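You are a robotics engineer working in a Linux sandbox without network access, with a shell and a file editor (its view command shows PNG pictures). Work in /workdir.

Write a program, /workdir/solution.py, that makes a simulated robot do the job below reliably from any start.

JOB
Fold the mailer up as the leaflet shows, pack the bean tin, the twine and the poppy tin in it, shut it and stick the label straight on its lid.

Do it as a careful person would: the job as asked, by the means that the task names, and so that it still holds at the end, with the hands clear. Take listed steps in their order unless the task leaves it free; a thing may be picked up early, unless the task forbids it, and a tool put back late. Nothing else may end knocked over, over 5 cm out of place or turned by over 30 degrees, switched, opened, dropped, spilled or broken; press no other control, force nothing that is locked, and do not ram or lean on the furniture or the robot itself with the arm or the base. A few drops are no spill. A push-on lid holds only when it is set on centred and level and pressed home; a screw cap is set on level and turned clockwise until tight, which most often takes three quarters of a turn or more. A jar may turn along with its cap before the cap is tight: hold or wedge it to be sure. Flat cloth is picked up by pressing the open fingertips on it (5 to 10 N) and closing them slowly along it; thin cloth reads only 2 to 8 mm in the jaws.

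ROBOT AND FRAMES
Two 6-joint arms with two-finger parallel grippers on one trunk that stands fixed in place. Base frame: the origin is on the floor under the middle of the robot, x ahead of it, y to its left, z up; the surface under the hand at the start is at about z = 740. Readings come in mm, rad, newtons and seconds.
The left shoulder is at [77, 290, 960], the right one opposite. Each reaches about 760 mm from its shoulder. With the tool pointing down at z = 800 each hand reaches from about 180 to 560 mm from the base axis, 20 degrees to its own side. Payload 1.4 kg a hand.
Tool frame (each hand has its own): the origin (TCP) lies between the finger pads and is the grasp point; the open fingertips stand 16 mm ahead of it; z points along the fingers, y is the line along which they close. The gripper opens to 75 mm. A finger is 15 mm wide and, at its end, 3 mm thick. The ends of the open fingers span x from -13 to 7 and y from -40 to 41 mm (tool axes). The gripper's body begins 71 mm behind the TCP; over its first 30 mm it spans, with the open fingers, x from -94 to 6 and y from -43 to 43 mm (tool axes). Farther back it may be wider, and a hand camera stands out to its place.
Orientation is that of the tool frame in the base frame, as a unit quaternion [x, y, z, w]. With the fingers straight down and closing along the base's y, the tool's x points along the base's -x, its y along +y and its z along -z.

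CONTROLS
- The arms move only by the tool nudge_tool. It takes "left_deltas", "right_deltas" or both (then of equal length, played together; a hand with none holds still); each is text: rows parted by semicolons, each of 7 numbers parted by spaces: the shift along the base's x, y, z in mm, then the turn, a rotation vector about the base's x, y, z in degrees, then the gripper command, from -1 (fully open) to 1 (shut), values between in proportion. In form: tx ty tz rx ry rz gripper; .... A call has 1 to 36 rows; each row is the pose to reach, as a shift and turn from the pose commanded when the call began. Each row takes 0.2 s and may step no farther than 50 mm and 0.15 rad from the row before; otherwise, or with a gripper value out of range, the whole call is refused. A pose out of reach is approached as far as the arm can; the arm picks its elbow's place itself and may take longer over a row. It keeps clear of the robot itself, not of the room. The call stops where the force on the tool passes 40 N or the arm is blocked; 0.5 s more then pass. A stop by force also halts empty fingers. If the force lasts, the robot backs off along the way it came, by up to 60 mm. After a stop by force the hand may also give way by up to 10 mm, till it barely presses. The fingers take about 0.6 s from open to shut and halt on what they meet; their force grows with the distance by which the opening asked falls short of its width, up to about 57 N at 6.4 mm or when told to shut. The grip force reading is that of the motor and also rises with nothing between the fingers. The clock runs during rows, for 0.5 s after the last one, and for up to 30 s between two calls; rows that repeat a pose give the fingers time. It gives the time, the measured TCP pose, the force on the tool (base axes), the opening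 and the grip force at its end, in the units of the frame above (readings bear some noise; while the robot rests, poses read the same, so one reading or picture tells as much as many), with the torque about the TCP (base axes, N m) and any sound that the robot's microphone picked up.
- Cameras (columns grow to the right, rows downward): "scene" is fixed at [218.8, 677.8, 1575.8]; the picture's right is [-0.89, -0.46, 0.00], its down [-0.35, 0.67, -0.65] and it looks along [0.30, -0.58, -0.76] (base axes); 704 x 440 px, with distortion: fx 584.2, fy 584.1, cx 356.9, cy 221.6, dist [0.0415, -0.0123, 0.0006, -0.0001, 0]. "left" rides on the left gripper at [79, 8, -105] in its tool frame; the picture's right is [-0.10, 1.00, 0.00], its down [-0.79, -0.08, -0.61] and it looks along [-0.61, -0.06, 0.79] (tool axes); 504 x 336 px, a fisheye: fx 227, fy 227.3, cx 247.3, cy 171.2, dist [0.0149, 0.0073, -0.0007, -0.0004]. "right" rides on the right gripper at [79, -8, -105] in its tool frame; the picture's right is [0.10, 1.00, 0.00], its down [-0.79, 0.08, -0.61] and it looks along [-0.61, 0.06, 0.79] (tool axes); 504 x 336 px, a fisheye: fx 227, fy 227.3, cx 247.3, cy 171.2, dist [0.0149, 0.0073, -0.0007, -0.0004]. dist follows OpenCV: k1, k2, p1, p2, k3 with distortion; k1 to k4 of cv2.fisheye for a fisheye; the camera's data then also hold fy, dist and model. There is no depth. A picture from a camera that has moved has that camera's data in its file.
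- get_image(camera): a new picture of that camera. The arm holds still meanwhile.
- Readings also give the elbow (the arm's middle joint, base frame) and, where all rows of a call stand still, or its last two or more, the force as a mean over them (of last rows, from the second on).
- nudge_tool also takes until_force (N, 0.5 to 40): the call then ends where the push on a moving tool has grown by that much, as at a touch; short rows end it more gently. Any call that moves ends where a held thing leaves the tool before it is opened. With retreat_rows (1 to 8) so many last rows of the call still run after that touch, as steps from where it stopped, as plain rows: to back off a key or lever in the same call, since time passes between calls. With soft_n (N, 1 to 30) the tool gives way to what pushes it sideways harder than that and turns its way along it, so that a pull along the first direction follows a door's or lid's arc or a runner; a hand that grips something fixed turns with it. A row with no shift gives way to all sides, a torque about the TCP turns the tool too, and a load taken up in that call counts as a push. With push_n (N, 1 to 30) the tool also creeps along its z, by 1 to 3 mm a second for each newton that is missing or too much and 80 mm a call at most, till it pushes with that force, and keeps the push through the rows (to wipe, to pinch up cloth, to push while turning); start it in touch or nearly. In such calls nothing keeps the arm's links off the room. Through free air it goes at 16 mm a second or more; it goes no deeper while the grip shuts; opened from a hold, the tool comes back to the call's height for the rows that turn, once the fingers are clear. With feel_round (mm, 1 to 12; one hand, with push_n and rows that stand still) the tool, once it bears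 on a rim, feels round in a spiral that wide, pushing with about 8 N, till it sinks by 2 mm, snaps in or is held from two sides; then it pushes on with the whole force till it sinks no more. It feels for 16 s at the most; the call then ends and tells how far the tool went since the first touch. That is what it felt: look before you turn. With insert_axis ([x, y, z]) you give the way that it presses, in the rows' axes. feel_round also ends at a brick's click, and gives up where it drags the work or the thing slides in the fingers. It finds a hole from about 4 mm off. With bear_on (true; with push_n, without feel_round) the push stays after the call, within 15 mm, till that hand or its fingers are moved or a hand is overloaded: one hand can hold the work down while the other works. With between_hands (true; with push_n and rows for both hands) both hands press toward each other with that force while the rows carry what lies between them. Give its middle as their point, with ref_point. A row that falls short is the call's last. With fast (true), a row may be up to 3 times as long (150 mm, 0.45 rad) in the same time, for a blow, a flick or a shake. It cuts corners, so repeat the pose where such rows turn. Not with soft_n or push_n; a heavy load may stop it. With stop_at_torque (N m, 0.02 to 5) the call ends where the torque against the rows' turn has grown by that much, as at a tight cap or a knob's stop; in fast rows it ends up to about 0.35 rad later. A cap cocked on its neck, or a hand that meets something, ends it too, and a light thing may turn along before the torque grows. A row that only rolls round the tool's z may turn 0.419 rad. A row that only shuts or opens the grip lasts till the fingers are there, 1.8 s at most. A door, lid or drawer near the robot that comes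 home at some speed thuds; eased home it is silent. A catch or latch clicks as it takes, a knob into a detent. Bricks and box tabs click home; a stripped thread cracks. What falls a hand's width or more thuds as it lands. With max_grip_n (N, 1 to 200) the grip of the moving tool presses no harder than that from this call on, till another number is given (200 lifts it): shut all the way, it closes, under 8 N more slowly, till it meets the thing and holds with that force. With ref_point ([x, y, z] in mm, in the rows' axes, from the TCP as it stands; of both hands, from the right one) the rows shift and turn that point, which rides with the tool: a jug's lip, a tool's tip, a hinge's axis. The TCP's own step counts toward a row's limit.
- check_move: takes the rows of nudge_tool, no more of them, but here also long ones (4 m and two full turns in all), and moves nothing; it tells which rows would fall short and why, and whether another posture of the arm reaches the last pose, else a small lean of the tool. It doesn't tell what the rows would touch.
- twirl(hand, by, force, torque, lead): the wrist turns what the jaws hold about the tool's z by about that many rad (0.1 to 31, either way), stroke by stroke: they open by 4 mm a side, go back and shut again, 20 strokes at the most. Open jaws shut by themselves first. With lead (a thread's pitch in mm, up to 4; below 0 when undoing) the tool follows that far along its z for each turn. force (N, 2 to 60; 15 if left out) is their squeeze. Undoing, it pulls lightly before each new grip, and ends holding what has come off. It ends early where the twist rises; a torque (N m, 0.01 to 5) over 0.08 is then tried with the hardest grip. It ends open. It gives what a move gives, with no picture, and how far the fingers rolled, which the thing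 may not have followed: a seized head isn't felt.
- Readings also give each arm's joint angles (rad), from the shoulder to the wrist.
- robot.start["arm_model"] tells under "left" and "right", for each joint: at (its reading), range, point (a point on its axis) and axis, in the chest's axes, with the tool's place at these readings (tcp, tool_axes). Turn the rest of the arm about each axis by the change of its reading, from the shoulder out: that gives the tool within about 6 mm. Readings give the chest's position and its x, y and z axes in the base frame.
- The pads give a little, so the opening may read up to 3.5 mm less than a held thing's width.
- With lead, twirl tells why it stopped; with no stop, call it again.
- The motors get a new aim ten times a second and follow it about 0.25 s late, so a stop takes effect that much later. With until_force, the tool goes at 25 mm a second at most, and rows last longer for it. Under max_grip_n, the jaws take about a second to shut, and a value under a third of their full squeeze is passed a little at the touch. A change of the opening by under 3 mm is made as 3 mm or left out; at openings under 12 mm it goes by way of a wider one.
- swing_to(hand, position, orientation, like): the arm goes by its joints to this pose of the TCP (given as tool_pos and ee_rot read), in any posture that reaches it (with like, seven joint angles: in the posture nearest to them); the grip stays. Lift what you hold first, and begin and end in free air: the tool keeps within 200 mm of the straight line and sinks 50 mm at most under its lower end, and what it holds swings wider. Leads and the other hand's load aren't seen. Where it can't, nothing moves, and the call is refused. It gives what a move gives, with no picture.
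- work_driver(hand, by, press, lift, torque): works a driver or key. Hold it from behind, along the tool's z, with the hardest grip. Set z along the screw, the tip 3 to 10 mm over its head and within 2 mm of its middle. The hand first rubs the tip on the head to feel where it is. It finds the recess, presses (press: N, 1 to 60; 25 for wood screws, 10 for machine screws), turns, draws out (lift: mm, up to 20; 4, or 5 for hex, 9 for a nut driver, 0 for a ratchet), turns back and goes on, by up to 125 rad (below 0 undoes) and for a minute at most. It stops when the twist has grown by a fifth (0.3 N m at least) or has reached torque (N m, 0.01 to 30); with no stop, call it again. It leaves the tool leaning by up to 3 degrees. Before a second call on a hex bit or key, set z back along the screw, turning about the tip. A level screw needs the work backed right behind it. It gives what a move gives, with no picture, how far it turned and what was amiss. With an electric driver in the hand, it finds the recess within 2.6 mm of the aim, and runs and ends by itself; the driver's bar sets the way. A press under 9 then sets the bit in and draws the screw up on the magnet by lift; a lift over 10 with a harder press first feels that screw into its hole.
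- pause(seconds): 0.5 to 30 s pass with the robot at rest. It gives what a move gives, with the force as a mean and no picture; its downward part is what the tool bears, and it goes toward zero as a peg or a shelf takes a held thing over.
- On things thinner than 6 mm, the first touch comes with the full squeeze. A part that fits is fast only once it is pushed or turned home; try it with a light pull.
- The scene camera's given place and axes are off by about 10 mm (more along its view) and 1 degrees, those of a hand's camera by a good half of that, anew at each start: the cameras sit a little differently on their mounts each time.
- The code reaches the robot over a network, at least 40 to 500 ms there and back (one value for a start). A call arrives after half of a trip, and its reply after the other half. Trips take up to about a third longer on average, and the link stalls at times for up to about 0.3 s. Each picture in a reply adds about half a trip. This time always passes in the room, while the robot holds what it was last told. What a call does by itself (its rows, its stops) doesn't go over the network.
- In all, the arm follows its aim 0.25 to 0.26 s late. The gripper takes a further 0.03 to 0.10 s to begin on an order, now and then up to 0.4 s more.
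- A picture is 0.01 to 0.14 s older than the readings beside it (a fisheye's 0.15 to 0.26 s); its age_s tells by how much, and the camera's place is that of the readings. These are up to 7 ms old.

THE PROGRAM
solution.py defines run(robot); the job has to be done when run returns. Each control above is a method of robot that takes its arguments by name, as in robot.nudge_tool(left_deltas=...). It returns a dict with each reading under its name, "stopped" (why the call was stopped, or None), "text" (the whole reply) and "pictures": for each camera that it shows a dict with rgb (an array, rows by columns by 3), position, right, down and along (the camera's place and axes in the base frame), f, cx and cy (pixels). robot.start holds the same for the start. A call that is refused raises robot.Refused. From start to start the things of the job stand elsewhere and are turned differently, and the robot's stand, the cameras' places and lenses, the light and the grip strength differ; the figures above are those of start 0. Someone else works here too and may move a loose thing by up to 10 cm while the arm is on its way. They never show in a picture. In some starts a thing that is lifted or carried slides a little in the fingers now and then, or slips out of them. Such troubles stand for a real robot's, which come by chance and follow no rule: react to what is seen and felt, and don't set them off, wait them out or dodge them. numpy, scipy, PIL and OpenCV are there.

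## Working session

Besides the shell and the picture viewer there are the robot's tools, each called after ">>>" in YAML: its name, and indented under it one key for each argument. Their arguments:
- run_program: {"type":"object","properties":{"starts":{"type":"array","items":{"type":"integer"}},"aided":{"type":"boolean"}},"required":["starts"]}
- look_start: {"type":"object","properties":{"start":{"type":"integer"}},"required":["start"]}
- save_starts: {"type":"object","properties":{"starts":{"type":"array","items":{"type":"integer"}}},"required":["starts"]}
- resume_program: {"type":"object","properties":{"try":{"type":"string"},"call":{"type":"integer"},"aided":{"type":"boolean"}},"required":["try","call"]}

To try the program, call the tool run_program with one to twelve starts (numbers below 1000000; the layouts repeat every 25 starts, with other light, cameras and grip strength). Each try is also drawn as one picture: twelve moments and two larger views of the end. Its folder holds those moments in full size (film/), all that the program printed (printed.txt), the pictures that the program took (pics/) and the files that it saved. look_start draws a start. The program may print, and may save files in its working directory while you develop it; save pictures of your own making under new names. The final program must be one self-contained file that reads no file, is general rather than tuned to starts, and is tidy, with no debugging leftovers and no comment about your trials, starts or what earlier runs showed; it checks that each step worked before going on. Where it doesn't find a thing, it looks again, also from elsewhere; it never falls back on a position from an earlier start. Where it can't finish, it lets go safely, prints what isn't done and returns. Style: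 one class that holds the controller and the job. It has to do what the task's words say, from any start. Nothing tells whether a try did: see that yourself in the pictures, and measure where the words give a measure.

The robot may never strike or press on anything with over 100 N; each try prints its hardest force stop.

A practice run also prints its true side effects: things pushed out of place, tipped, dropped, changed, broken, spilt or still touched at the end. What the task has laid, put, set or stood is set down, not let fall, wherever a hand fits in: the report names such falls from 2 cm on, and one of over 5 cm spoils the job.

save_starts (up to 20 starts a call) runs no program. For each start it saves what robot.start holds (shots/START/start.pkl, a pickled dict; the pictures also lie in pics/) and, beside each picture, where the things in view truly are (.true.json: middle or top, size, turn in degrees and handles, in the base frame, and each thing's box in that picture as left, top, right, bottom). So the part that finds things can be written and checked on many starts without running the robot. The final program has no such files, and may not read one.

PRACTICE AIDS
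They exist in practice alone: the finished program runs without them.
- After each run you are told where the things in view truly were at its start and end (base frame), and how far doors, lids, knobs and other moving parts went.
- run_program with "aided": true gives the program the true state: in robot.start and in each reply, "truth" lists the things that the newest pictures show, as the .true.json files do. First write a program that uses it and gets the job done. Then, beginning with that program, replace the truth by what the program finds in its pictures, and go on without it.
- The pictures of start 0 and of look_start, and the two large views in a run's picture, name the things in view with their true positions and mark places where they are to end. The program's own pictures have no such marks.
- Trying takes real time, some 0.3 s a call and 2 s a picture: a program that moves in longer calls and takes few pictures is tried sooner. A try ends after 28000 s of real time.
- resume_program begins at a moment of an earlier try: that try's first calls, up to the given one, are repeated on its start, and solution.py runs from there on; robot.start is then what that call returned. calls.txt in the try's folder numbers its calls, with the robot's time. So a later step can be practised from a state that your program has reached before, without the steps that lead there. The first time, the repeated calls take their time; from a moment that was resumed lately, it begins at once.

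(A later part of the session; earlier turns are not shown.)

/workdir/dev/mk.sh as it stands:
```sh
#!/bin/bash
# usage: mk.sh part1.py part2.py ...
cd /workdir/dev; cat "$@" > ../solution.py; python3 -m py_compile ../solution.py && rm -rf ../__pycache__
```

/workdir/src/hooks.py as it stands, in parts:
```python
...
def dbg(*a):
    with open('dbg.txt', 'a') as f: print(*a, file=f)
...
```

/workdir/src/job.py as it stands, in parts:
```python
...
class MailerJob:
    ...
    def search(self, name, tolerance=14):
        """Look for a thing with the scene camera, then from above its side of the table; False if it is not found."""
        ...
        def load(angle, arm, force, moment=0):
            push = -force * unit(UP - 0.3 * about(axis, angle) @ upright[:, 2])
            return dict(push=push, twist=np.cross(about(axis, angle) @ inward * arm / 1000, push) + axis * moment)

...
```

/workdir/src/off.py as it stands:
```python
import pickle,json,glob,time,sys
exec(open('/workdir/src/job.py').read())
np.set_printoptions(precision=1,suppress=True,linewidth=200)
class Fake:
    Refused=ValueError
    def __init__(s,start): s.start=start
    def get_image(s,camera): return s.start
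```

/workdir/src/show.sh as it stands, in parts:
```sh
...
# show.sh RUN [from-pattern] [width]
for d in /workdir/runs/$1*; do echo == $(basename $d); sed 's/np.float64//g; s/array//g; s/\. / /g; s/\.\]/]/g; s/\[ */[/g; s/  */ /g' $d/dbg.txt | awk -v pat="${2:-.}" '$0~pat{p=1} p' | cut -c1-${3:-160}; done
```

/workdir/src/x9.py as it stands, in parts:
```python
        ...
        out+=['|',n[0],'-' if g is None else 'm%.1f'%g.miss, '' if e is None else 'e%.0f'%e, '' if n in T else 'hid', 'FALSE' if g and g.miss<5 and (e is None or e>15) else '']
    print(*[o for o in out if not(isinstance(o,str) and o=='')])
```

```bash
cd /workdir; for s in 57 60; do echo == $s; sed -n '/MARK raise_front_wall/,$p' runs/099_start$s/dbg.txt | grep -E "LOOK|square|nudge|SETBACK|MARK" | cut -c1-210; done; python3 - <<'E'
import pickle,glob,cv2,numpy as np
ims=[]
r='099_start31'
V,_=pickle.load(open(f'runs/{r}/log.pkl','rb')); P=sorted(glob.glob(f'runs/{r}/pics/*.png'))
P=[p for p in P if not p.split('/')[-1].startswith('000')]
for c in (3,12,35,37,39,41):
    v=min(V,key=lambda v:abs(v['call']-c)); im=cv2.imread(P[v['index']]); print(v['camera'],v['call'],v['cast'],P[v['index']]); ims.append(cv2.resize(im,(504,336)))
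cv2.imwrite('/tmp/m.png',np.vstack([np.hstack(ims[i:i+3]) for i in range(0,6,3)]))
E
```

```text
== 57
MARK raise_front_wall call 319 real 509
327 LOOK r 671 0.90 back=17 | off:  | 
337 LOOK r 525 0.79 back=87 lid=-2 | off: Lbe-7 back+3 x+3 | 
MARK raise_back_wall call 339 real 560
347 LOOK l 557 0.87 front=91 | off: x-2 y-3 | 
357 LOOK l 500 0.86 Lfe=85 front=92 | off: front+3 Lfe-5 y-2 | 
367 LOOK l 521 0.88 Lbe=95 back=65 | off: front+3 Lbe+6 x-2 | 
373 LOOK r 656 0.91 front=73 | off: Lbe+7 | 
381 LOOK r 530 0.89 front=89 | off: Lfe-6 Lbe+8 | 
391 LOOK r 494 0.85 Rfe=83 front=89 | off: Lfe-7 Lbe+10 Rfe-7 Linner-6 | 
401 LOOK r 525 0.90 Rbe=94 back=59 | off: Lfe-6 Lbe+10 Rfe-7 Rbe+3 y-2 | 
MARK fold_ears call 401 real 811
410 LOOK r 613 0.86 Router=39 Rinner=29 back=59 | off: Lbe+10 Rfe-10 Rinner+6 | 
413 nudge r [ 41.  62. 216.] err [ 5. -0.  2.] op 0 front=92 tuck=-2 lid=6 back=92 yaw=0 tilt=3
414 nudge r [185. 152. 212.] err [5. 2. 4.] op 0 front=89 back=85 lid=1 tilt=0
418 LOOK r 534 0.87 back=84 lid=1 | off: Lbe+10 Rfe-10 | 
421 nudge r [ 40.  61. 216.] err [ 4. -1.  2.] op 0 front=92 lid=6 back=92 x=386 tilt=3
422 nudge r [188. 152. 214.] err [7. 2. 6.] op 0 front=89 back=85 lid=1 tilt=0
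426 LOOK r 527 0.86 back=84 lid=1 | off: Lbe+11 Rfe-10 y-2 | 
429 nudge r [ 41.  61. 215.] err [ 4. -1.  1.] op 0 front=92 lid=6 back=92 y=-10 yaw=-2 tilt=3
430 nudge r [186. 153. 212.] err [6. 3. 4.] op 0 front=89 back=85 lid=1 tilt=0
434 LOOK r 517 0.84 back=83 lid=2 | off: Lfe-6 Lbe+12 Lwing+7 Rfe-11 | 
SETBACK RuntimeError: the back wall leans out ['carry_out', 'roll_right_wall', 'roll_wall', 'until', 'act', 'square_back_wall', 'until']
443 LOOK r 722 0.90 front=76 back=79 | off: Rfe-13 x-2 y-2 | 
451 LOOK r 571 0.84 front=91 | off: front+3 Lbe+11 Rfe-11 x-2 y-3 | 
454 nudge r [ 40.  60. 218.] err [ 4. -2.  4.] op 0 front=92 lid=5 back=92 tilt=3
455 nudge r [187. 151. 210.] err [6. 1. 2.] op 0 front=89 back=85 lid=1 tilt=0
459 LOOK r 535 0.86 back=83 lid=2 | off: Lbe+12 Rfe-11 y-2 | 
462 nudge r [ 42.  61. 216.] err [ 5. -1.  2.] op 0 front=92 tuck=-2 lid=5 back=92 x=380 tilt=3
463 nudge r [182. 152. 207.] err [ 2.  2. -1.] op 0 front=89 back=85 lid=1 tilt=0
467 LOOK r 533 0.85 back=83 lid=1 | off: Lbe+13 Rfe-12 y-2 | 
470 nudge r [ 41.  61. 216.] err [ 4. -1.  2.] op 0 front=92 tuck=-3 lid=6 back=92 y=-15 yaw=-4 tilt=3
471 nudge r [185. 151. 210.] err [5. 1. 2.] op 0 front=89 back=85 lid=1 tilt=0
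475 LOOK r 534 0.85 back=83 lid=1 | off: Lbe+13 Rfe-12 x-2 y-2 | 
SETBACK RuntimeError: the back wall leans out ['carry_out', 'roll_right_wall', 'roll_wall', 'until', 'act', 'square_back_wall', 'until']
== 60
MARK raise_front_wall call 287 real 471
295 LOOK r 554 0.90 back=18 | off:  | 
305 LOOK r 471 0.82 back=83 lid=-1 | off: x-1 | 
MARK raise_back_wall call 307 real 523
315 LOOK l 466 0.82 front=93 | off: front+4 x-3 | 
325 LOOK l 400 0.85 Lfe=87 front=92 | off: front+3 Lfe-3 y-2 | 
335 LOOK l 451 0.88 Lbe=95 back=63 | off: front+3 Lbe+8 x-2 | 
341 LOOK r 581 0.92 front=73 | off: Lbe+7 x-2 | 
349 LOOK r 422 0.88 front=87 | off: Lbe+8 x-1 | 
359 LOOK r 508 0.88 Rfe=87 front=90 | off: Lbe+10 Rfe-3 y-2 | 
369 LOOK r 481 0.87 Rbe=92 back=58 | off: Lbe+10 Rbe+4 x-1 | 
MARK fold_ears call 369 real 778
378 LOOK r 497 0.85 Router=37 Rinner=32 back=58 | off: Lbe+9 Rinner+7 x-1 | 
381 nudge r [ 40.  62. 217.] err [3. 0. 3.] op 0 front=92 lid=5 back=92 tilt=3
382 nudge r [188. 151. 216.] err [7. 1. 8.] op 0 front=89 back=84 lid=1 tilt=0
386 LOOK r 424 0.82 back=83 lid=2 | off: Lbe+10 Linner-7 y-1 | 
389 nudge r [ 40.  62. 216.] err [3. 0. 2.] op 0 front=92 tuck=-2 lid=6 back=92 x=385 y=7 yaw=0 tilt=3
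390 nudge r [186. 150. 213.] err [5. 0. 5.] op 0 front=89 back=84 lid=1 tilt=0
394 LOOK r 425 0.83 back=83 lid=3 | off: Lbe+12 Linner-7 x-2 | 
397 nudge r [ 41.  63. 216.] err [4. 1. 2.] op 0 front=92 lid=6 back=92 tilt=3
398 nudge r [185. 150. 212.] err [ 5. -0.  4.] op 0 front=89 back=84 lid=1 tilt=0
402 LOOK r 380 0.81 back=83 lid=2 | off: Lbe+13 Linner-7 | 
SETBACK RuntimeError: the back wall leans out ['carry_out', 'roll_right_wall', 'roll_wall', 'until', 'act', 'square_back_wall', 'until']
411 LOOK r 509 0.87 front=73 back=79 | off: Rinner+7 Lbe+12 Rbe+10 x-2 | 
419 LOOK r 445 0.80 front=92 | off: front+3 Lbe+11 Linner-6 Rinner+7 | 
422 nudge r [ 41.  62. 218.] err [4. 0. 4.] op 0 front=92 lid=5 back=92 x=383 yaw=-2 tilt=3
423 nudge r [184. 150. 209.] err [4. 0. 1.] op 0 front=89 back=84 lid=1 tilt=0
427 LOOK r 383 0.80 back=83 lid=2 | off: Lbe+12 Linner-6 x-2 | 
430 nudge r [ 42.  63. 217.] err [5. 1. 3.] op 0 front=92 lid=5 back=92 x=381 tilt=3
431 nudge r [186. 150. 209.] err [6. 0. 1.] op 0 back=85 lid=1 tilt=1
435 LOOK r 379 0.80 back=83 lid=2 | off: Lbe+12 x-2 | 
438 nudge r [ 43.  63. 216.] err [6. 1. 2.] op 0 front=92 lid=5 back=92 y=1 tilt=3
439 nudge r [184. 151. 207.] err [ 4.  1. -1.] op 0 back=86 lid=2
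443 LOOK r 449 0.79 back=84 lid=3 | off: Lbe+13 Linner-6 x-2 | front=90
SETBACK RuntimeError: the back wall leans out ['carry_out', 'roll_right_wall', 'roll_wall', 'until', 'act', 'square_back_wall', 'until']
scene 5 [0.02186582 0.05002461] runs/099_start31/pics/007_scene.png
right 11 [-0.00051965  0.07572991] runs/099_start31/pics/015_right.png
left 35 None runs/099_start31/pics/046_left.png
left 37 None runs/099_start31/pics/049_left.png
left 39 [-0.14136692 -0.1740659 ] runs/099_start31/pics/051_left.png
left 41 [-0.14136692 -0.1740659 ] runs/099_start31/pics/054_left.png
```

View /tmp/m.png

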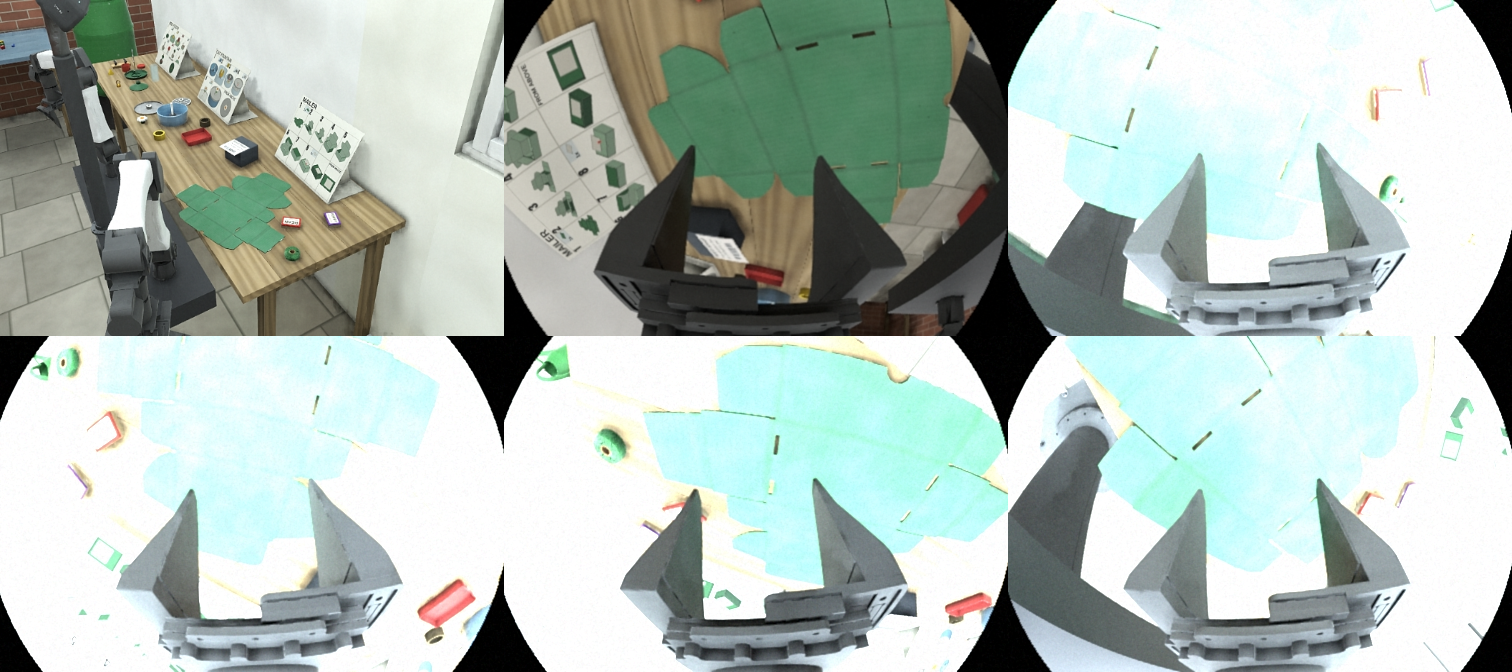

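```bash
cd /workdir; python3 - <<'E'
import pickle,glob,cv2,numpy as np
P=sorted(glob.glob('runs/099_start31/pics/*left.png'))
def m(im): 
    c=im[20:200,100:400]; return '%3.0f/%2.0f%%'%(np.median(c[...,1]),100*(c[...,1]>250).mean())
print([m(cv2.imread(p)) for p in P[:3]+P[10::25]])
print(P[0],open(P[0].replace('.png','.json')).read()[:700])
rows=[]
for f in sorted(glob.glob('/workdir/shots/*/start.pkl'),key=lambda f:int(f.split('/')[-2])):
    s=pickle.load(open(f,'rb')); rows.append(f.split('/')[-2]+' '+' '.join(m(s['pictures'][c]['rgb']) for c in ('scene','left','right')))
for i in range(0,len(rows),4): print(' | '.join(rows[i:i+4]))
ims=[cv2.imread(p) for p in (P[0],P[0].replace('left','right'),P[-1])]
cv2.imwrite('/tmp/m.png',np.hstack(ims))
E
```

```text
['255/85%', '255/90%', '255/90%', '255/89%', '255/88%', '255/89%', '255/87%', '255/90%']
runs/099_start31/pics/000_left.png {"position": [205.5, 434.3, 1060.2], "right": [0.0861, 0.9963, -0.0027], "down": [0.8007, -0.0675, 0.5952], "along": [0.5929, -0.0534, -0.8035], "f": 227.0, "cx": 247.3, "cy": 171.2, "fy": 227.3, "dist": [0.0149, 0.0073, -0.0007, -0.0004], "model": "fisheye", "age_s": 0.173}
0 166/ 0% 115/ 0% 121/ 0% | 1 205/ 0% 116/ 0% 124/ 0% | 2 210/ 0% 117/ 0% 131/ 0% | 3 186/ 0% 135/ 1% 127/ 0%
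4 210/ 0% 131/ 0% 155/ 1% | 5 223/ 2% 138/ 0% 132/ 0% | 6 206/ 0% 131/ 0% 145/ 0% | 7 213/ 0% 138/ 0% 137/ 0%
8 206/ 0% 137/ 1% 133/ 0% | 9 207/ 0% 111/ 0% 102/ 0% | 10 220/ 0% 147/ 0% 164/ 2% | 11 205/ 0% 143/ 0% 133/ 0%
25 185/ 0% 136/ 0% 147/ 1% | 26 211/ 0% 147/ 1% 146/ 0% | 29  84/ 0% 119/ 0% 148/ 1% | 34 176/ 0% 111/ 0% 127/ 0%
50 231/ 2% 150/ 0% 175/ 1% | 51 207/ 0% 129/ 1% 161/ 1% | 52 199/ 0% 131/ 0% 169/ 1% | 53 204/ 0% 121/ 0% 154/ 0%
54  93/ 0% 125/ 0% 119/ 0% | 55 185/ 0% 124/ 0% 122/ 0% | 56 207/ 0% 134/ 0% 140/ 0% | 57 108/ 0% 131/ 0% 139/ 0%
58 164/ 0% 114/ 0% 107/ 0% | 59  83/ 0% 132/ 0% 121/ 0% | 60 240/12% 121/ 0% 110/ 0% | 61 203/ 0% 133/ 0% 139/ 0%
75 179/ 0% 128/ 0% 115/ 0% | 76 191/ 0% 135/ 1% 117/ 0% | 77 125/ 0%  98/ 0% 106/ 0% | 78 101/ 0% 111/ 0% 111/ 0%
79 139/ 0% 109/ 0% 132/ 0% | 80 193/ 0% 115/ 0% 114/ 0% | 81 195/ 0% 155/ 0% 117/ 0% | 82 135/ 0% 132/ 0% 147/ 0%
83 175/ 0% 138/ 1% 127/ 0% | 84  67/ 0% 102/ 0% 132/ 0% | 85 195/ 0% 124/ 0% 126/ 0% | 86 204/ 0% 132/ 0% 147/ 0%
1000 207/ 0% 132/ 0% 140/ 0% | 1001 217/ 0% 127/ 0% 143/ 0% | 1002 109/ 0% 126/ 0% 159/ 1% | 1003 135/ 3% 148/ 0% 124/ 0%
1004 222/ 1% 143/ 0% 150/ 1% | 1005 205/ 0% 144/ 0% 132/ 0% | 1006 239/11% 153/ 0% 157/ 0% | 1007 190/ 0% 141/ 1% 137/ 0%
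1008 102/ 4% 131/ 0% 136/ 0% | 1009 189/ 0% 116/ 0% 123/ 0% | 1010 207/ 0% 147/ 0% 137/ 0% | 1011 203/ 0% 123/ 0% 134/ 0%
```

View /tmp/m.png

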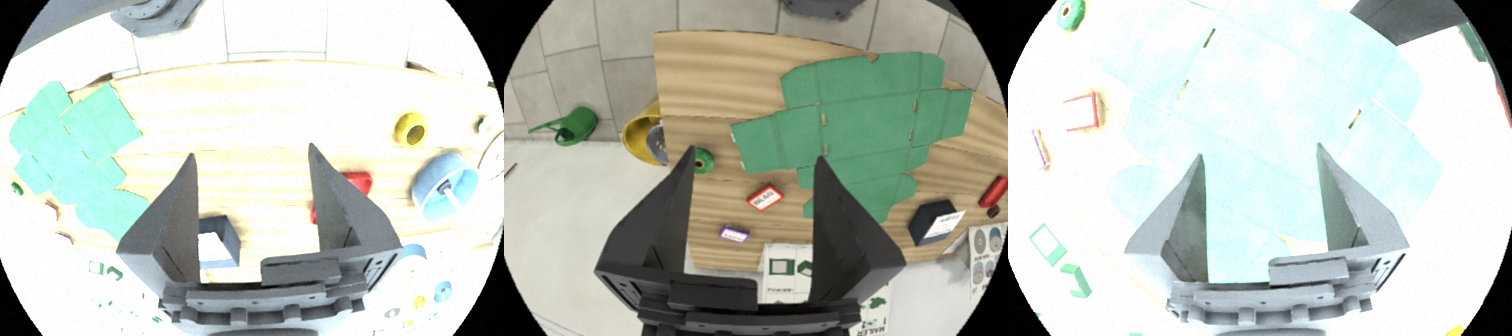

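```bash
cd /workdir; python3 - <<'E'
import glob,re
for d in sorted(glob.glob('runs/09[469]_*')):
    L=open(d+'/dbg.txt').read().split('\n'); out=[]; on=False; back=None
    for l in L:
        m=re.findall(r'(?<![a-z] )back=(\d+)',l.split('|')[-1]) if 'LOOK' in l else re.findall(r'back=(\d+)',l)
        if m: back=m[-1]
        if 'MARK raise_front' in l: on=True
        if not on: continue
        if 'LOOK' in l and re.search(r'back=(\d+) lid',l.split('|')[0]): out.append('%s(%s)'%(re.search(r'back=(\d+)',l)[1],back))
        if 'MARK raise_back' in l: out.append('|')
        for k in ('roll_strip','press_ridge'):
            if k in l and (not out or not out[-1].startswith(k)): out.append(k+'@'+str(back))
        if 'MARK roll_' in l: out.append('OK')
        if 'MARK roll_left' in l: break
    print(d[5:],' '.join(out).replace('roll_strip','roll'))
E
for s in 35 59 1001 1008 29; do echo == $s; grep -E "GOODS|SETBACK|LABEL seen|near=|FAILED|learn failed|spot label" runs/099_start$s/dbg.txt | sed 's/array//g; s/np.float64//g; s/[][(),]//g; s/  */ /g' | cut -c1-110 | tr '\n' ';'; echo; done
```

```text
094_start0 86(87) | 86(89) roll@89 OK roll@89 OK
094_start1 87(86) | 86(87) roll@87 OK roll@87 OK
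094_start10 86(85) | 85(86) roll@86 OK roll@88 OK
094_start11 
094_start4 87(86) | 86(87) roll@87 OK roll@88 OK
094_start5 89(89) | 88(90) roll@90 OK roll@90 OK
094_start6 86(85) | 85(86) roll@86 OK roll@88 OK
094_start9 87(87) | 86(89) roll@89 OK roll@89 OK
096_start27 87(87) | 86(89) roll@89 OK roll@89 OK
096_start28 88(86) | 86(88) roll@88 OK roll@88 OK
096_start30 86(86) | 85(88) roll@88 OK roll@88 OK
096_start31 
096_start32 85(86) | 86(87) roll@87 OK roll@87 OK
096_start33 87(86) | 86(87) roll@87 OK roll@88 OK
096_start35 
096_start36 86(87) | 87(88) roll@88 OK roll@88 OK
099_start1001 89(87) | 88(88) roll@88 OK roll@88 OK
099_start1008 82(87) | 87(89) roll@89 OK roll@89 OK
099_start29 89(87) | 87(87) roll@87 OK roll@87 OK
099_start31 
099_start35 86(84) | 84(85) 84(85) 84(85) roll@85 OK roll@88 OK
099_start57 87(84) | 84(85) 84(85) 83(85) 83(85) 83(85) 83(85)
099_start59 89(89) | 89(92) roll@90 OK roll@90 OK
099_start60 83(83) | 83(84) 83(84) 83(84) 83(84) 83(85) 84(86)
== 35
namespacenear=332.0 right=-392.0 far=842.0;72 spot label scene 581.3 411.7 11 2.1 err 0.8 -1. 1;GOODS 36. -33. 11. -16. -29. 12. -12. 40. 11.;GOODS 34. -33. 11. -16. -31. 12. -13. 42. 11.;615 spot label scene 580.8 410. 11 2.1 err 0.4 -1.1 1;622 spot label left 578.5 409.5 9 5.4 err -1.8 -1.6 -1;637 LABEL seen -1.2 1.6 3.0 true 3.0 4.0 2.0 90.2 380.5 -19.4 0.9;643 LABEL seen 4.5 3.5 -0.9 true 4.0 1.0 -2.0 90.1 380. -19.5 0.7;671 LABEL seen 3.5 -6. -1.0 true 3.0 3.0 0.0 91.2 380.6 -17.3 1.2;
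== 59
namespacenear=212.0 right=-492.0 far=714.0;66 spot label scene 287.9 336.7 -31 5.1 err 0.2 -2. 2;68 spot label left 287.6 336.1 -33 1.3 err -0.1 -2.6 0;GOODS 36. -32. 11. -15. -29. 12. -10. 40. 11.;GOODS 35. -33. 11. -15. -28. 12. -10. 42. 11.;624 spot label scene 287.1 337.7 -31 5.1 err -0.1 -1.9 2;626 spot label left 286.1 336.5 -32 1.3 err -1.1 -3.1 1;641 spot label left 288.2 340.4 -32 2.0 err 1. 0.9 0;656 LABEL seen 2.5 0. 1.5 true 0.9 0.4 1.1 88.6 477.1 -33.7 -24.6;662 LABEL seen 1.7 1. -0.7 true -0.5 -1.3 -0.9 88.4 476.1 -34.4 -24.6;690 LABEL seen 0.1 -5.6 -0.9 true -2.2 0.0 0.1 91.2 477.4 -34.3 -24.4;
== 1001
namespacenear=268.0 right=-492.0 far=770.0;72 spot label scene 447.4 315.1 32 2.4 err -0.4 -0. 1;GOODS 36. -24. 11. -16. -26. 12. -12. 40. 11.;GOODS 34. -24. 11. -18. -26. 12. -13. 41. 11.;617 spot label scene 446.3 316.4 32 2.4 err -0.2 0.4 1;624 spot label left 443. 315.2 31 5.5 err -3.4 -0.8 0;639 LABEL seen -2.5 8.5 0.4 true -1.3 8.0 0.3 88.9 372. -27.5 -1.9;645 LABEL seen -0. -2.8 -0.5 true 1.2 -5.0 -0.7 88.8 372.5 -28. -1.7;673 LABEL seen 1.4 -11.4 -0.7 true 2.1 -2.9 0.9 91.2 370.2 -23.1 -1.9;
== 1008
namespacenear=224.0 right=-396.0 far=734.0;66 spot label scene 369.5 379.5 36 2.9 err 0.7 1.4 1;GOODS 36. -32. 11. -17. -28. 12. -14. 40. 11.;GOODS 36. -33. 11. -16. -29. 12. -13. 41. 11.;625 spot label scene 368.2 380. 36 2.9 err -0. 0.8 1;632 spot label left 367.8 379.8 35 1.4 err -0.4 0.6 0;647 LABEL seen -5.3 -5.6 0.4 true -3.0 1.0 0.6 91.1 370.4 -25.6 0.8;653 LABEL seen 0.2 8.1 1.0 true 0.9 11.0 0.6 91.1 371.8 -26.8 0.5;659 LABEL seen 1.7 -0.9 -1.2 true 4.0 0.0 -0.4 91.1 371.9 -26.8 0.6;687 LABEL seen 2.3 -4.4 -1.3 true 2.0 2.0 -0.4 91.2 370.1 -26.5 0.6;
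== 29
namespacenear=260.0 right=-400.0 far=766.0;66 spot label scene 371.8 416.9 -31 4.4 err -1.9 0.5 1;68 spot label left 371.8 418.1 -32 1.3 err -1.9 1.7 0;GOODS 36. -27. 11. -17. -25. 12. -14. 40. 11.;GOODS 34. -28. 11. -18. -25. 12. -14. 41. 11.;644 spot label scene 372.7 417.7 -32 4.8 err -1.4 1.6 0;646 spot label left 374.7 416.3 -32 1.3 err 0.6 0.2 0;661 spot label left 374.2 418.9 -32 1.4 err 0.1 2.8 0;676 LABEL seen -0.2 -0.9 1.1 true -1.7 -1.0 1.4 85.1 467.7 -36.4 -29.5;704 LABEL seen -3.3 -12.7 0.8 true -3.5 -2.0 1.9 91.2 469.7 -33.3 -29.6;
```

>>> save_starts:
  starts: [2000,2001,2002,2003,2004,2005,2006,2007,2008,2009,2010,2011,2025,2026,2027,2028,2029,2030,2031,2032]

```text
shots/2000: start.pkl, pics/000_scene.true.json, pics/000_right.true.json, pics/000_left.true.json
shots/2001: start.pkl, pics/000_scene.true.json, pics/000_right.true.json, pics/000_left.true.json
shots/2002: start.pkl, pics/000_scene.true.json, pics/000_right.true.json, pics/000_left.true.json
shots/2003: start.pkl, pics/000_scene.true.json, pics/000_right.true.json, pics/000_left.true.json
shots/2004: start.pkl, pics/000_scene.true.json, pics/000_right.true.json, pics/000_left.true.json
shots/2005: start.pkl, pics/000_scene.true.json, pics/000_right.true.json, pics/000_left.true.json
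shots/2006: start.pkl, pics/000_scene.true.json, pics/000_right.true.json, pics/000_left.true.json
shots/2007: start.pkl, pics/000_scene.true.json, pics/000_right.true.json, pics/000_left.true.json
shots/2008: start.pkl, pics/000_scene.true.json, pics/000_right.true.json, pics/000_left.true.json
shots/2009: start.pkl, pics/000_scene.true.json, pics/000_right.true.json, pics/000_left.true.json
shots/2010: start.pkl, pics/000_scene.true.json, pics/000_right.true.json, pics/000_left.true.json
shots/2011: start.pkl, pics/000_scene.true.json, pics/000_right.true.json, pics/000_left.true.json
shots/2025: start.pkl, pics/000_scene.true.json, pics/000_right.true.json, pics/000_left.true.json
shots/2026: start.pkl, pics/000_scene.true.json, pics/000_right.true.json, pics/000_left.true.json
shots/2027: start.pkl, pics/000_scene.true.json, pics/000_right.true.json, pics/000_left.true.json
shots/2028: start.pkl, pics/000_scene.true.json, pics/000_right.true.json, pics/000_left.true.json
shots/2029: start.pkl, pics/000_scene.true.json, pics/000_right.true.json, pics/000_left.true.json
shots/2030: start.pkl, pics/000_scene.true.json, pics/000_right.true.json, pics/000_left.true.json
shots/2031: start.pkl, pics/000_scene.true.json, pics/000_right.true.json, pics/000_left.true.json
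shots/2032: start.pkl, pics/000_scene.true.json, pics/000_right.true.json, pics/000_left.true.json
```

>>> save_starts:
  starts: [3000,3001,3002,3003,3004,3005,3006,3007,3008,3009,3010,3011,2033,2034,2035,2036,3031,3056,3081,3106]

```text
shots/3000: start.pkl, pics/000_scene.true.json, pics/000_right.true.json, pics/000_left.true.json
shots/3001: start.pkl, pics/000_scene.true.json, pics/000_right.true.json, pics/000_left.true.json
shots/3002: start.pkl, pics/000_scene.true.json, pics/000_right.true.json, pics/000_left.true.json
shots/3003: start.pkl, pics/000_scene.true.json, pics/000_right.true.json, pics/000_left.true.json
shots/3004: start.pkl, pics/000_scene.true.json, pics/000_right.true.json, pics/000_left.true.json
shots/3005: start.pkl, pics/000_scene.true.json, pics/000_right.true.json, pics/000_left.true.json
shots/3006: start.pkl, pics/000_scene.true.json, pics/000_right.true.json, pics/000_left.true.json
shots/3007: start.pkl, pics/000_scene.true.json, pics/000_right.true.json, pics/000_left.true.json
shots/3008: start.pkl, pics/000_scene.true.json, pics/000_right.true.json, pics/000_left.true.json
shots/3009: start.pkl, pics/000_scene.true.json, pics/000_right.true.json, pics/000_left.true.json
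shots/3010: start.pkl, pics/000_scene.true.json, pics/000_right.true.json, pics/000_left.true.json
shots/3011: start.pkl, pics/000_scene.true.json, pics/000_right.true.json, pics/000_left.true.json
shots/2033: start.pkl, pics/000_scene.true.json, pics/000_right.true.json, pics/000_left.true.json
shots/2034: start.pkl, pics/000_scene.true.json, pics/000_right.true.json, pics/000_left.true.json
shots/2035: start.pkl, pics/000_scene.true.json, pics/000_right.true.json, pics/000_left.true.json
shots/2036: start.pkl, pics/000_scene.true.json, pics/000_right.true.json, pics/000_left.true.json
shots/3031: start.pkl, pics/000_scene.true.json, pics/000_right.true.json, pics/000_left.true.json
shots/3056: start.pkl, pics/000_scene.true.json, pics/000_right.true.json, pics/000_left.true.json
shots/3081: start.pkl, pics/000_scene.true.json, pics/000_right.true.json, pics/000_left.true.json
shots/3106: start.pkl, pics/000_scene.true.json, pics/000_right.true.json, pics/000_left.true.json
```

>>> save_starts:
  starts: [40000,40001,40002,40003,40004,40005,40006,40007,40008,40009,40010,40011,40029,40030,40031,40032,40033,40034,40035,40036]

```text
shots/40000: start.pkl, pics/000_scene.true.json, pics/000_right.true.json, pics/000_left.true.json
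shots/40001: start.pkl, pics/000_scene.true.json, pics/000_right.true.json, pics/000_left.true.json
shots/40002: start.pkl, pics/000_scene.true.json, pics/000_right.true.json, pics/000_left.true.json
shots/40003: start.pkl, pics/000_scene.true.json, pics/000_right.true.json, pics/000_left.true.json
shots/40004: start.pkl, pics/000_scene.true.json, pics/000_right.true.json, pics/000_left.true.json
shots/40005: start.pkl, pics/000_scene.true.json, pics/000_right.true.json, pics/000_left.true.json
shots/40006: start.pkl, pics/000_scene.true.json, pics/000_right.true.json, pics/000_left.true.json
shots/40007: start.pkl, pics/000_scene.true.json, pics/000_right.true.json, pics/000_left.true.json
shots/40008: start.pkl, pics/000_scene.true.json, pics/000_right.true.json, pics/000_left.true.json
shots/40009: start.pkl, pics/000_scene.true.json, pics/000_right.true.json, pics/000_left.true.json
shots/40010: start.pkl, pics/000_scene.true.json, pics/000_right.true.json, pics/000_left.true.json
shots/40011: start.pkl, pics/000_scene.true.json, pics/000_right.true.json, pics/000_left.true.json
shots/40029: start.pkl, pics/000_scene.true.json, pics/000_right.true.json, pics/000_left.true.json
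shots/40030: start.pkl, pics/000_scene.true.json, pics/000_right.true.json, pics/000_left.true.json
shots/40031: start.pkl, pics/000_scene.true.json, pics/000_right.true.json, pics/000_left.true.json
shots/40032: start.pkl, pics/000_scene.true.json, pics/000_right.true.json, pics/000_left.true.json
shots/40033: start.pkl, pics/000_scene.true.json, pics/000_right.true.json, pics/000_left.true.json
shots/40034: start.pkl, pics/000_scene.true.json, pics/000_right.true.json, pics/000_left.true.json
shots/40035: start.pkl, pics/000_scene.true.json, pics/000_right.true.json, pics/000_left.true.json
shots/40036: start.pkl, pics/000_scene.true.json, pics/000_right.true.json, pics/000_left.true.json
```

```bash
cd /workdir; for d in runs/09[469]_*; do echo -n "${d:5} $(grep -m1 near= $d/dbg.txt | sed 's/np.float64//g; s/namespace//; s/[()]//g; s/\.0//g'); "; done; echo; python3 - <<'E'
import pickle,glob,cv2,numpy as np
def m(im): 
    c=im[20:200,100:400]; return np.median(c[...,1]),100*(c[...,1]>250).mean()
R=[]
for f in sorted(glob.glob('/workdir/shots/*/start.pkl'),key=lambda f:int(f.split('/')[-2])):
    s=pickle.load(open(f,'rb')); n=int(f.split('/')[-2])
    for c in ('scene','left','right'):
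        im=s['pictures'][c]['rgb']; g=im[...,1].astype(np.float32)
        noise=np.median(np.abs(g-cv2.GaussianBlur(g,(0,0),1.5))); sharp=np.percentile(np.abs(cv2.Laplacian(cv2.GaussianBlur(g,(0,0),0.7),-1)),99)
        R.append((n,c,*m(im),np.mean(g),noise,sharp))
for c in ('scene','hand'):
    Q=[r for r in R if (r[1]=='scene')==(c=='scene')]
    for k,name in ((4,'mean'),(3,'clipped'),(5,'noise'),(6,'sharp')):
        Q.sort(key=lambda r:r[k]); print(c,name,[(r[0],r[1][0],round(float(r[k]),1)) for r in Q[:3]],'...',round(float(Q[len(Q)//2][k]),1),'...',[(r[0],r[1][0],round(float(r[k]),1)) for r in Q[-4:]])
E
cd src; sed -i 's/^NEAR=.*/NEAR={0:264,1:264,2:172,3:208,4:260,5:208,6:264,7:316,8:220,9:210,10:330,11:208}/' x9.py; sed -i 's/    print(\*\[o for o in out/    if fit.share<0.85 or fit.found<110 or "FALSE" in out or J.casts["scene"] is None or abs(out[8])>3: print(*[o for o in out/' x9.py; python3 x9.py
```

```text
094_start0 near=260, right=-392, far=774; 094_start1 near=252, right=-492, far=770; 094_start10 near=320, right=-392, far=838; 094_start11 near=208, right=-364, far=722; 094_start4 near=252, right=-400, far=766; 094_start5 near=204, right=-400, far=714; 094_start6 near=268, right=-400, far=778; 094_start9 near=200, right=-488, far=718; 096_start27 near=172, right=-392, far=686; 096_start28 near=204, right=-384, far=678; 096_start30 near=208, right=-400, far=718; 096_start31 ; 096_start32 near=316, right=-448, far=826; 096_start33 near=220, right=-396, far=738; 096_start35 near=264, right=-388, far=842; 096_start36 near=208, right=-364, far=722; 099_start1001 near=268, right=-492, far=770; 099_start1008 near=224, right=-396, far=734; 099_start29 near=260, right=-400, far=766; 099_start31 ; 099_start35 near=332, right=-392, far=842; 099_start57 near=320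, right=-448, far=822; 099_start59 near=212, right=-492, far=714; 099_start60 near=328, right=-392, far=838; 
scene mean [(54, 's', 80.1), (40009, 's', 105.5), (77, 's', 112.1)] ... 137.8 ... [(50, 's', 171.2), (40035, 's', 172.2), (60, 's', 172.6), (1006, 's', 176.0)]
scene clipped [(54, 's', 0.0), (40009, 's', 0.0), (77, 's', 0.0)] ... 0.0 ... [(2026, 's', 5.0), (2005, 's', 10.2), (1006, 's', 11.0), (60, 's', 11.7)]
scene noise [(86, 's', 0.8), (2009, 's', 0.8), (3056, 's', 0.8)] ... 1.4 ... [(2005, 's', 2.1), (3106, 's', 2.1), (8, 's', 2.1), (75, 's', 2.1)]
scene sharp [(78, 's', 29.6), (29, 's', 30.5), (82, 's', 31.4)] ... 40.9 ... [(9, 's', 54.6), (40008, 's', 55.1), (1008, 's', 56.0), (40035, 's', 57.7)]
hand mean [(40009, 'l', 91.7), (77, 'l', 93.2), (2026, 'l', 93.2)] ... 119.8 ... [(1002, 'r', 151.5), (51, 'r', 152.2), (52, 'r', 155.6), (10, 'r', 155.8)]
hand clipped [(40009, 'l', 0.0), (77, 'l', 0.0), (2026, 'l', 0.0)] ... 0.0 ... [(40005, 'r', 1.2), (3009, 'r', 1.3), (29, 'r', 1.3), (10, 'r', 1.7)]
hand noise [(8, 'r', 0.9), (3031, 'r', 0.9), (11, 'r', 0.9)] ... 1.4 ... [(3106, 'l', 2.2), (2008, 'l', 2.2), (1010, 'l', 2.3), (40035, 'l', 2.4)]
hand sharp [(1000, 'r', 20.1), (2006, 'l', 20.7), (2001, 'r', 21.4)] ... 34.8 ... [(1010, 'l', 54.9), (40029, 'l', 55.2), (40010, 'r', 59.6), (3081, 'l', 60.6)]Traceback (most recent call last):
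  File "/workdir/src/x9.py", line 16, in <module>
    if fit.share<0.85 or fit.found<110 or "FALSE" in out or J.casts["scene"] is None or abs(out[8])>3: print(*[o for o in out if not(isinstance(o,str) and o=='')])
                                          ^^^^^^^^^^^^^^
ValueError: The truth value of an array with more than one element is ambiguous. Use a.any() or a.all()
```

```bash
cd /workdir/src; sed -i 's/"FALSE" in out or/"FALSE" in [o for o in out if isinstance(o,str)] or/; s/abs(out\[8\])>3/abs(out[7])>3/' x9.py; python3 x9.py
```

```text
1008 [ 134. -604. 1448.] cast [ 0. -1.] 104 0.83 [ -9. -13.] 1 | b m1.2 e2 | t m1.2 e1 | p m1.7 e2 | l -
3003 [-307. 1150. 1950.] cast [2. 3.] 123 0.75 [10. 43.] 1 | b m9.0 e28 | t - | p - | l m2.7 e4
```

```bash
cd /workdir/src; cat p3a_tables.py p7_pack.py; sed -n 1,16p p1_math.py; cat mk.sh
```

```text
# ---------------------------------------------------------------- paths of the fingertips

# What the right hand passes low over, beside the blank.
HAND_ROOM = [(-140, 0), (-140, -185), (-65, -185), (-65, -292), (65, -292), (65, -200), (420, -175), (420, 0)]
# Gripping a flat panel between its edge and its face: (the hand's tilt, where the load bears, gap).
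PRISE_STEPS = (-3.3, 0, 75), (-2.6, 10, 70), (-2.1, 15, 65), (-1.6, 20, 61), (-1, 20, 57), (-0.3, 20, 53)
# Back wall: (angle, distance behind the card, lean), then (angle, radius, distance, lean, push, drag to the crease).
BACK_SWEEP = ((20, 27, (30, 65, 0)), (40, 25, (25, 68, 10)), (60, 20, (15, 68, 15)), (80, 16, (10, 62, 10)),
              (100, 13, (8, 50, 0)), (120, 7, (0, 35, 0)))
BACK_PRESS = ((130, 170, 7, (-5, 25, 0), 1, 1), (135, 120, 6, (-6, 22, 0), 1.4, 1.4), (136, 80, 6, (-6, 22, 0), 2.2, 2.2),
              (138, 58, 5, (-6, 22, 0), 3, 2), (152, 58, 4, (-3, 18, 0), 5), (165, 58, 3, (0, 12, 0), 7),
              (172, 58, 2, (0, 12, 0), 10))
BACK_RELEASE = ((165, 58, 3, (0, 12, 0), 2), (138, 70, 8, (-6, 22, 0), 0), (120, 130, 10, (-8, 35, 0), 0),
                (100, 200, 16, (5, 50, 0), 0), (80, 230, 25, (10, 55, 0), 0))
# Ears: (angle, distance behind the card, lean).
EAR_SWEEP = {'front': ((0, 6, (20, 15, -90)), (30, 9, (20, 30, -90)), (60, 11, (12, 40, -85)), (90, 10, (8, 42, -80)),
                       (120, 9, (6, 42, -80)), (145, 8, (5, 38, -80)), (160, 8, (5, 30, -80))),
             'back': ((0, 10, (0, 45, 10)), (30, 8, (0, 47, 25)), (60, 7, (10, 45, 35)), (90, 6, (20, 45, 40)),
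                      (120, 4, (25, 48, 40)), (145, 5, (30, 45, 40)), (167, 5, (35, 42, 40)))}
# Side walls: (outer, top and inner crease, radius on the inner wall, lean, gap, push, drag).
ROLL_X = -12
ROLL_PATH = ((65, 5, 28, 15, 55, 30, 0.5, 0), (88, 8, 30, 15, 55, 60, 1, 0), (90, 20, 32, 15, 55, 70, 4),
             (90, 40, 34, 15, 55, 70, 5), (90, 60, 36, 17, 55, 70, 5), (90, 78, 40, 23, 48, 65, 4),
             (90, 84, 55, 31, 32, 48, 3), (90, 88, 70, 39, 14, 33, 2), (90, 88, 82, 45, 5, 26, 1))
RIDGE_LEAN = 15, 20, -50
# A strip that is bent already: (outer crease, radius on the outer wall, lean, gap, push).
STRADDLE_PATH = ((60, 55, 52, 75, 1), (75, 52, 45, 75, 1.5), (90, 48, 35, 75, 2), (90, 42, 20, 60, 2), (90, 36, 10, 45, 1.5),
                 (90, 32, 5, 26, 1))
ROLLED = {'outer': 89.7, 'top': 82, 'inner': 98, 'front_ear': 89.6, 'back_ear': 89.6}

# Goods: the hand's pitch and heading, the gap that frees the thing, and the way down into the mailer (place, tilt).
# The twine shoves the bean tin against the back wall, which leaves room for the tuck flap.
PACKING = {'bean tin': (16, -90, 55, ((12, 32, 57, 20), (23, 32, 26, 20), (27, 32, 14, 20))),
           'twine': (15, 0, 64, ((-18, 28, 55, 0), (-31, 28, 30, 0), (-30, 28, 9, 0), (-18, 28, 10, 5), (-6, 28, 10, 7),
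                                 (-6, 28, 10, 7), (-13, 28, 4, 2))),
           'poppy tin': (20, 0, 57, ((-13, -42, 55, 0), (-10, -42, 15, 0), (-9, -42, 3, 0)))}
# Wings: (angle, radius, gap, push, distance behind the card).
WING_SWEEP = ((0, 50, 75, 1.5, 6), (25, 50, 75, 1.5, 6), (50, 50, 75, 1.5, 5), (75, 50, 75, 1.5, 3),
              (100, 48, 75, 1.5, 3), (120, 46, 70, 1.5, 3), (140, 44, 50, 1, 2))
# Lid between the fingers: (lid, tuck flap, radius on the flap, gap, tool pitch, push on the flap, push on the lid).
LID_SWING = ((36, 112, 43, 44, 20, 2, 1.6), (45, 113, 42, 44, 25, 2.2, 2), (53, 114, 42, 44, 29, 2.3, 2.2),
             (60, 114, 41, 44, 33, 2.3, 2.2), (66, 112, 39, 44, 36, 2.2, 2.2))
LID_DRAG = 14       # how far an upright lid draws the mailer along
# Lid under the back finger: (lid, radius, gap, tool pitch, push).
LID_PRESS = ((73, 80, 44, 22, 4), (77, 80, 60, 12, 4.5), (82, 81, 75, 6, 4.5), (88, 83, 75, 3, 4.5),
             (90, 85, 75, 3, 7), (90, 85, 75, 3, 12))
# Label: the corner's way up and toward the label's middle.
PEEL = ((10, 1), (20, 4), (32, 9), (45, 15), (60, 22), (80, 30), (110, 40))
CORNER = np.array([14 - LABEL_LENGTH / 2, LABEL_WIDTH / 2 - 11, 0])
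LID_HEIGHT = 75


def label_arc(angle, corner):
    """The held corner of a label that slopes at this angle, with its far edge in place on the lid."""
    return np.array([46 - 77 * np.cos(np.radians(angle)), CORNER[1] * corner, LID_HEIGHT + 2 + 77 * np.sin(np.radians(angle))])


    # ------------------------------------------------------------ packing

    def in_mailer(self, name):
        origin, axes = self.site('left')
        return bool(np.all(np.abs(axes.T @ (self.things[name].place - origin))[:2] < (WALL_X, WALL_Y)))

    def put_in(self, name):
        """Set a thing down in its place in the mailer; if it is lost on the way, find where it lies."""
        hand, (pitch, yaw, gap, way) = 'right', PACKING[name]
        path = [step(np.array(at, float), pitched(tilt) @ yawed(yaw) @ leaning((pitch, 0, 0)), pace=5) for *at, tilt in way]
        beside, first, last, turn = (-55, 210, 120), path[0]['at'], path[-1]['at'], path[0]['lean']

        def past_the_rim():
            return not self.holding() or np.linalg.norm(self.where(hand) - first) < 11

        def enter(attempt):
            if attempt:
                self.move(hand, step((-25, first[1], 115), pace=15))
            self.fly(hand, beside, turn)
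            if self.holding():
                self.look('left')
            if self.holding():
                self.fly(hand, (-25, first[1], 115), turn)
                self.move(hand, step((*first[:2], 95), pace=12), step(first, pace=8), wait(2))

        self.pick(name, [pitch])
        self.rise(hand, 110)
        self.until(f'the {name} does not go into the mailer', past_the_rim, enter)
        if self.holding():
            self.move(hand, *path[1:], step(push=(0, 0, -2), rows=3))
        arrived, over_it = self.holding(), np.all(np.abs(self.where(hand)[:2]) < (WALL_X, WALL_Y))
        self.carried = None
        if over_it:
            self.move(hand, step(gap=gap, rows=4), step(push=NO_PUSH), step(self.where(hand) - 40 * turn[:, 2], pace=8),
                      step(last - 135 * turn[:, 2], pace=20), max_grip_n=200)
            self.fly(hand, beside, turn)
            self.things[name] = Record(place=self.waypoint(hand, last)['tip'], yaw=0)
        if not arrived and not self.search(name, 6 if over_it else 14) and not over_it:
            raise RuntimeError(f'the {name} is lost')

    def pack(self):
        for name in GOODS:
            self.until(f'the {name} is not in the mailer', lambda: self.in_mailer(name), lambda _: self.put_in(name), 5)

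    # ------------------------------------------------------------ wings, tuck flap and lid

    def on_lid(self, name, **angles):
        """Turn and shift of a part of the lid, with the other creases as they stand."""
        return panel(name, **{'back': self.angle('back'), 'lid': self.angle('lid'), **angles})

    def fold_wing(self, hand):
        """Sweep the wing round with one finger, then pinch it flat on the lid."""
        def against(angle, radius, gap, push, off):
            turn, shift = self.on_lid('wing', wing=angle)
            lean = [np.interp(angle, [25, 110], ends) for ends in ((5, 0), (60, 72), (-85, -90))]
            return step(turn @ [LID_X + 56, 87.2 + radius, -off] + shift, lean, gap=gap, finger=-gap / 2, push=push * turn[:, 2])

        turn, shift = self.on_lid('lid')
        flat, beside, lean = turn @ [190, 50, 3] + shift, ((0, 250, 160), (10, 40, -75)), (5, 60, -85)
        self.fly(hand, *beside, FULL_GAP)
        self.fly(hand, (90, 185, 130), lean, finger=-37.5)
        self.move(hand, against(0, 48, FULL_GAP, 0, 25), *(one for values in WING_SWEEP for one in (against(*values), wait(3))))
        self.move(hand, step(flat, gap=15, push=NO_PUSH, rows=4), step(gap=0, rows=4), max_grip_n=20)
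        self.move(hand, step(flat - [12, 0, 0], gap=60, rows=4), step(flat + [-15, 60, 0], pace=12),
                  step(flat + [-15, 130, 20], lean, pace=20), step(*beside, pace=30), max_grip_n=200)
        self.fly(hand, *HIGH_VIEW)
        self.expect({hand + ' wing': 93})

    def fold_wings(self):
        def act(hand):
            self.hold_front_wall(OTHER[hand], -35)
            self.fold_wing(hand)
            self.release_front_wall({hand + ' wing': (0, 110), 'lid': (-15, 25)})

        self.look('right')
        for hand in ('right', 'left'):
            self.until(f'the {hand} wing is not in', lambda: self.angle(hand + ' wing') > 76, lambda _: act(hand))

    def fold_tuck(self, hand='left'):
        """Pinch the flap from above and turn it down toward the robot."""
        def gripping(angle, out=0, press=4):
            lid = np.interp(angle, [65, 102], [self.angle('lid'), -14])
            turn = pitched(self.angle('back') + lid + angle - 90) @ leaning((0, 35, -90))
            flap, shift = self.on_lid('tuck', lid=lid, tuck=angle)
            return step(flap @ [TUCK_X + 30, 15, 0] + shift - out * turn[:, 2], turn, push=-press * UP,
                        twist=np.cross(-0.03 * flap[:, 0], -press * UP))

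        start = max(0, self.angle('tuck'))
        self.fly(hand, (-20, 220, 290), (10, 45, -85), 45)
        self.move(hand, {**gripping(start, 70, 0), 'pace': 25}, gripping(start, 0, 0), step(gap=0, rows=5), max_grip_n=20)
        self.move(hand, *(one for angle in (start, 20, 45, 70, 90, 102) if angle >= start for one in (gripping(angle), wait(3))))
        self.move(hand, wait(5), gripping(80, 0, 3), gripping(65, 0, 2), gripping(58, 0, 0), step(gap=45, rows=3),
                  {**gripping(58, 80, 0), 'pace': 20}, max_grip_n=200)
        self.expect({'tuck': 54})
        self.look(hand, HIGH_VIEW, {'tuck': (0, 90), 'lid': (-15, 25)})

    def swing_lid_shut(self, hand='left', y=-14):
        """With one finger behind the lid and one on the flap, steer the flap inside the front wall; then press the lid home."""
        def tool(pitch):
            return pitched(pitch) @ leaning((0, 25, -90))

        def straddling(lid, tuck, radius, gap, pitch, on_flap, on_lid=0, off=1.5):
            (flap, shift), cover = self.on_lid('tuck', lid=lid, tuck=tuck), self.on_lid('lid', lid=lid)[0]
            return step(flap @ [TUCK_X + radius, y, -off] + shift, tool(pitch), gap=gap, finger=-gap / 2,
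                        push=on_flap * (flap[:, 2] if tuck > 90 else -cover[:, 0]) + on_lid * cover[:, 2])

        def pressing(lid, radius, gap, pitch, push):
            cover, shift = self.on_lid('lid', lid=lid)
            return step(cover @ [LID_X + radius, y, -1.5] + shift, tool(pitch), gap=gap, finger=gap / 2, push=push * cover[:, 2], rows=3)

        lid, tuck = self.angle('lid'), self.angle('tuck')
        pitch, upright = max(12, 0.55 * lid), lid < 28
        if not upright:
            self.fly(OTHER[hand], (80, 200, 110), (0, 55, 0), 0)
            self.move(OTHER[hand], step((84, 110, 66), (-3, 56, 0), pace=20), step((84, 16, 58)), step((WALL_X + 9, 16, 58), pace=3))
        self.fly(hand, (-30, 120, 280), (10, 35, -85), 64)
        self.move(hand, {**straddling(lid, tuck, 42, 64, pitch + 3, 0, off=45), 'pace': 25}, straddling(lid, tuck, 42, 64, pitch, 0, off=8))
        self.arms[hand].extra, first, lid = np.zeros(3), lid, min(lid + 4, 42)
        for values in ((first, tuck + 8, 42, 64, pitch, 1), (lid, max(90, tuck), 42, 62, pitch, 1.8), (lid, 106, 44, 54, pitch, 2.2),
                       (lid, 118, 46, 44, pitch, 2, 0.7), (lid, 135, 46, 33, pitch, 1, 0.5), (lid, 135, 46, 33, pitch, 1, 0.5),
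                       (lid + 4, 114, 44, 44, pitch + 2, 1.5, 0.7)):
            self.insist(hand, straddling(*values))
        for values in (one for one in LID_SWING if one[0] > lid + 8):
            self.insist(hand, straddling(*values))
            if upright and 40 < values[0] < 60:
                self.state[:2] -= LID_DRAG / 2 * level(self.angle('yaw'))[:2]
        for values in LID_PRESS:
            self.move(hand, pressing(*values), wait(3))
        self.move(hand, wait(10), *(pressing(angle, 90, FULL_GAP, 3, 0) for angle in (90, 80, 55)))
        self.rise(hand, 200)
        if not upright:
            self.move(OTHER[hand], step((85, 16, 58)), step((85, 130, 80), pace=20), step((40, 230, 140), pace=30))
        self.expect({'lid': 90, 'tuck': 90, 'left wing': 90, 'right wing': 90})
        self.look(hand, HIGH_VIEW, {'lid': (10, 92), 'tuck': (50, 110)})

    def shut(self):
        self.fly('right', (-70, 270, 170), (10, 20, -75))
        self.look('left')
        self.until('the tuck flap is not folded', lambda: self.angle('tuck') > 42, lambda _: self.fold_tuck())
        self.until('the lid does not stay shut', lambda: self.angle('lid') > 75, lambda _: self.swing_lid_shut(), 5)

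"""Fold the mailer, pack the bean tin, the twine and the poppy tin, shut it and label it.

Lengths are in mm, forces in N, joint angles in rad, all other angles in degrees.
The arms are soft and sit some degrees off their readings, so they are first calibrated
on the flat mailer; the mailer itself is followed by fitting a folding model to pictures.
"""
import re
from contextlib import suppress
from types import SimpleNamespace as Record

import cv2
import numpy as np
from scipy.spatial.transform import Rotation
from scipy.stats import theilslopes

HANDS = ('left', 'right')
#!/bin/bash
# mk.sh            -> final program
# mk.sh 'go(robot,...)' -> dev program
cd /workdir/src; cat p1_math.py p2_vision.py p3a_tables.py p3_control.py p4_see.py p5_goods.py p6_fold.py $(ls p7*.py p8*.py 2>/dev/null) p9_end.py > job.py
if [ -z "$1" ]; then cp job.py ../solution.py; else (cat job.py hooks.py; [ -n "$2" ] && cat "$2"; echo "def run(robot): $1") > ../solution.py; fi
python3 -m py_compile ../solution.py && rm -rf ../__pycache__
```

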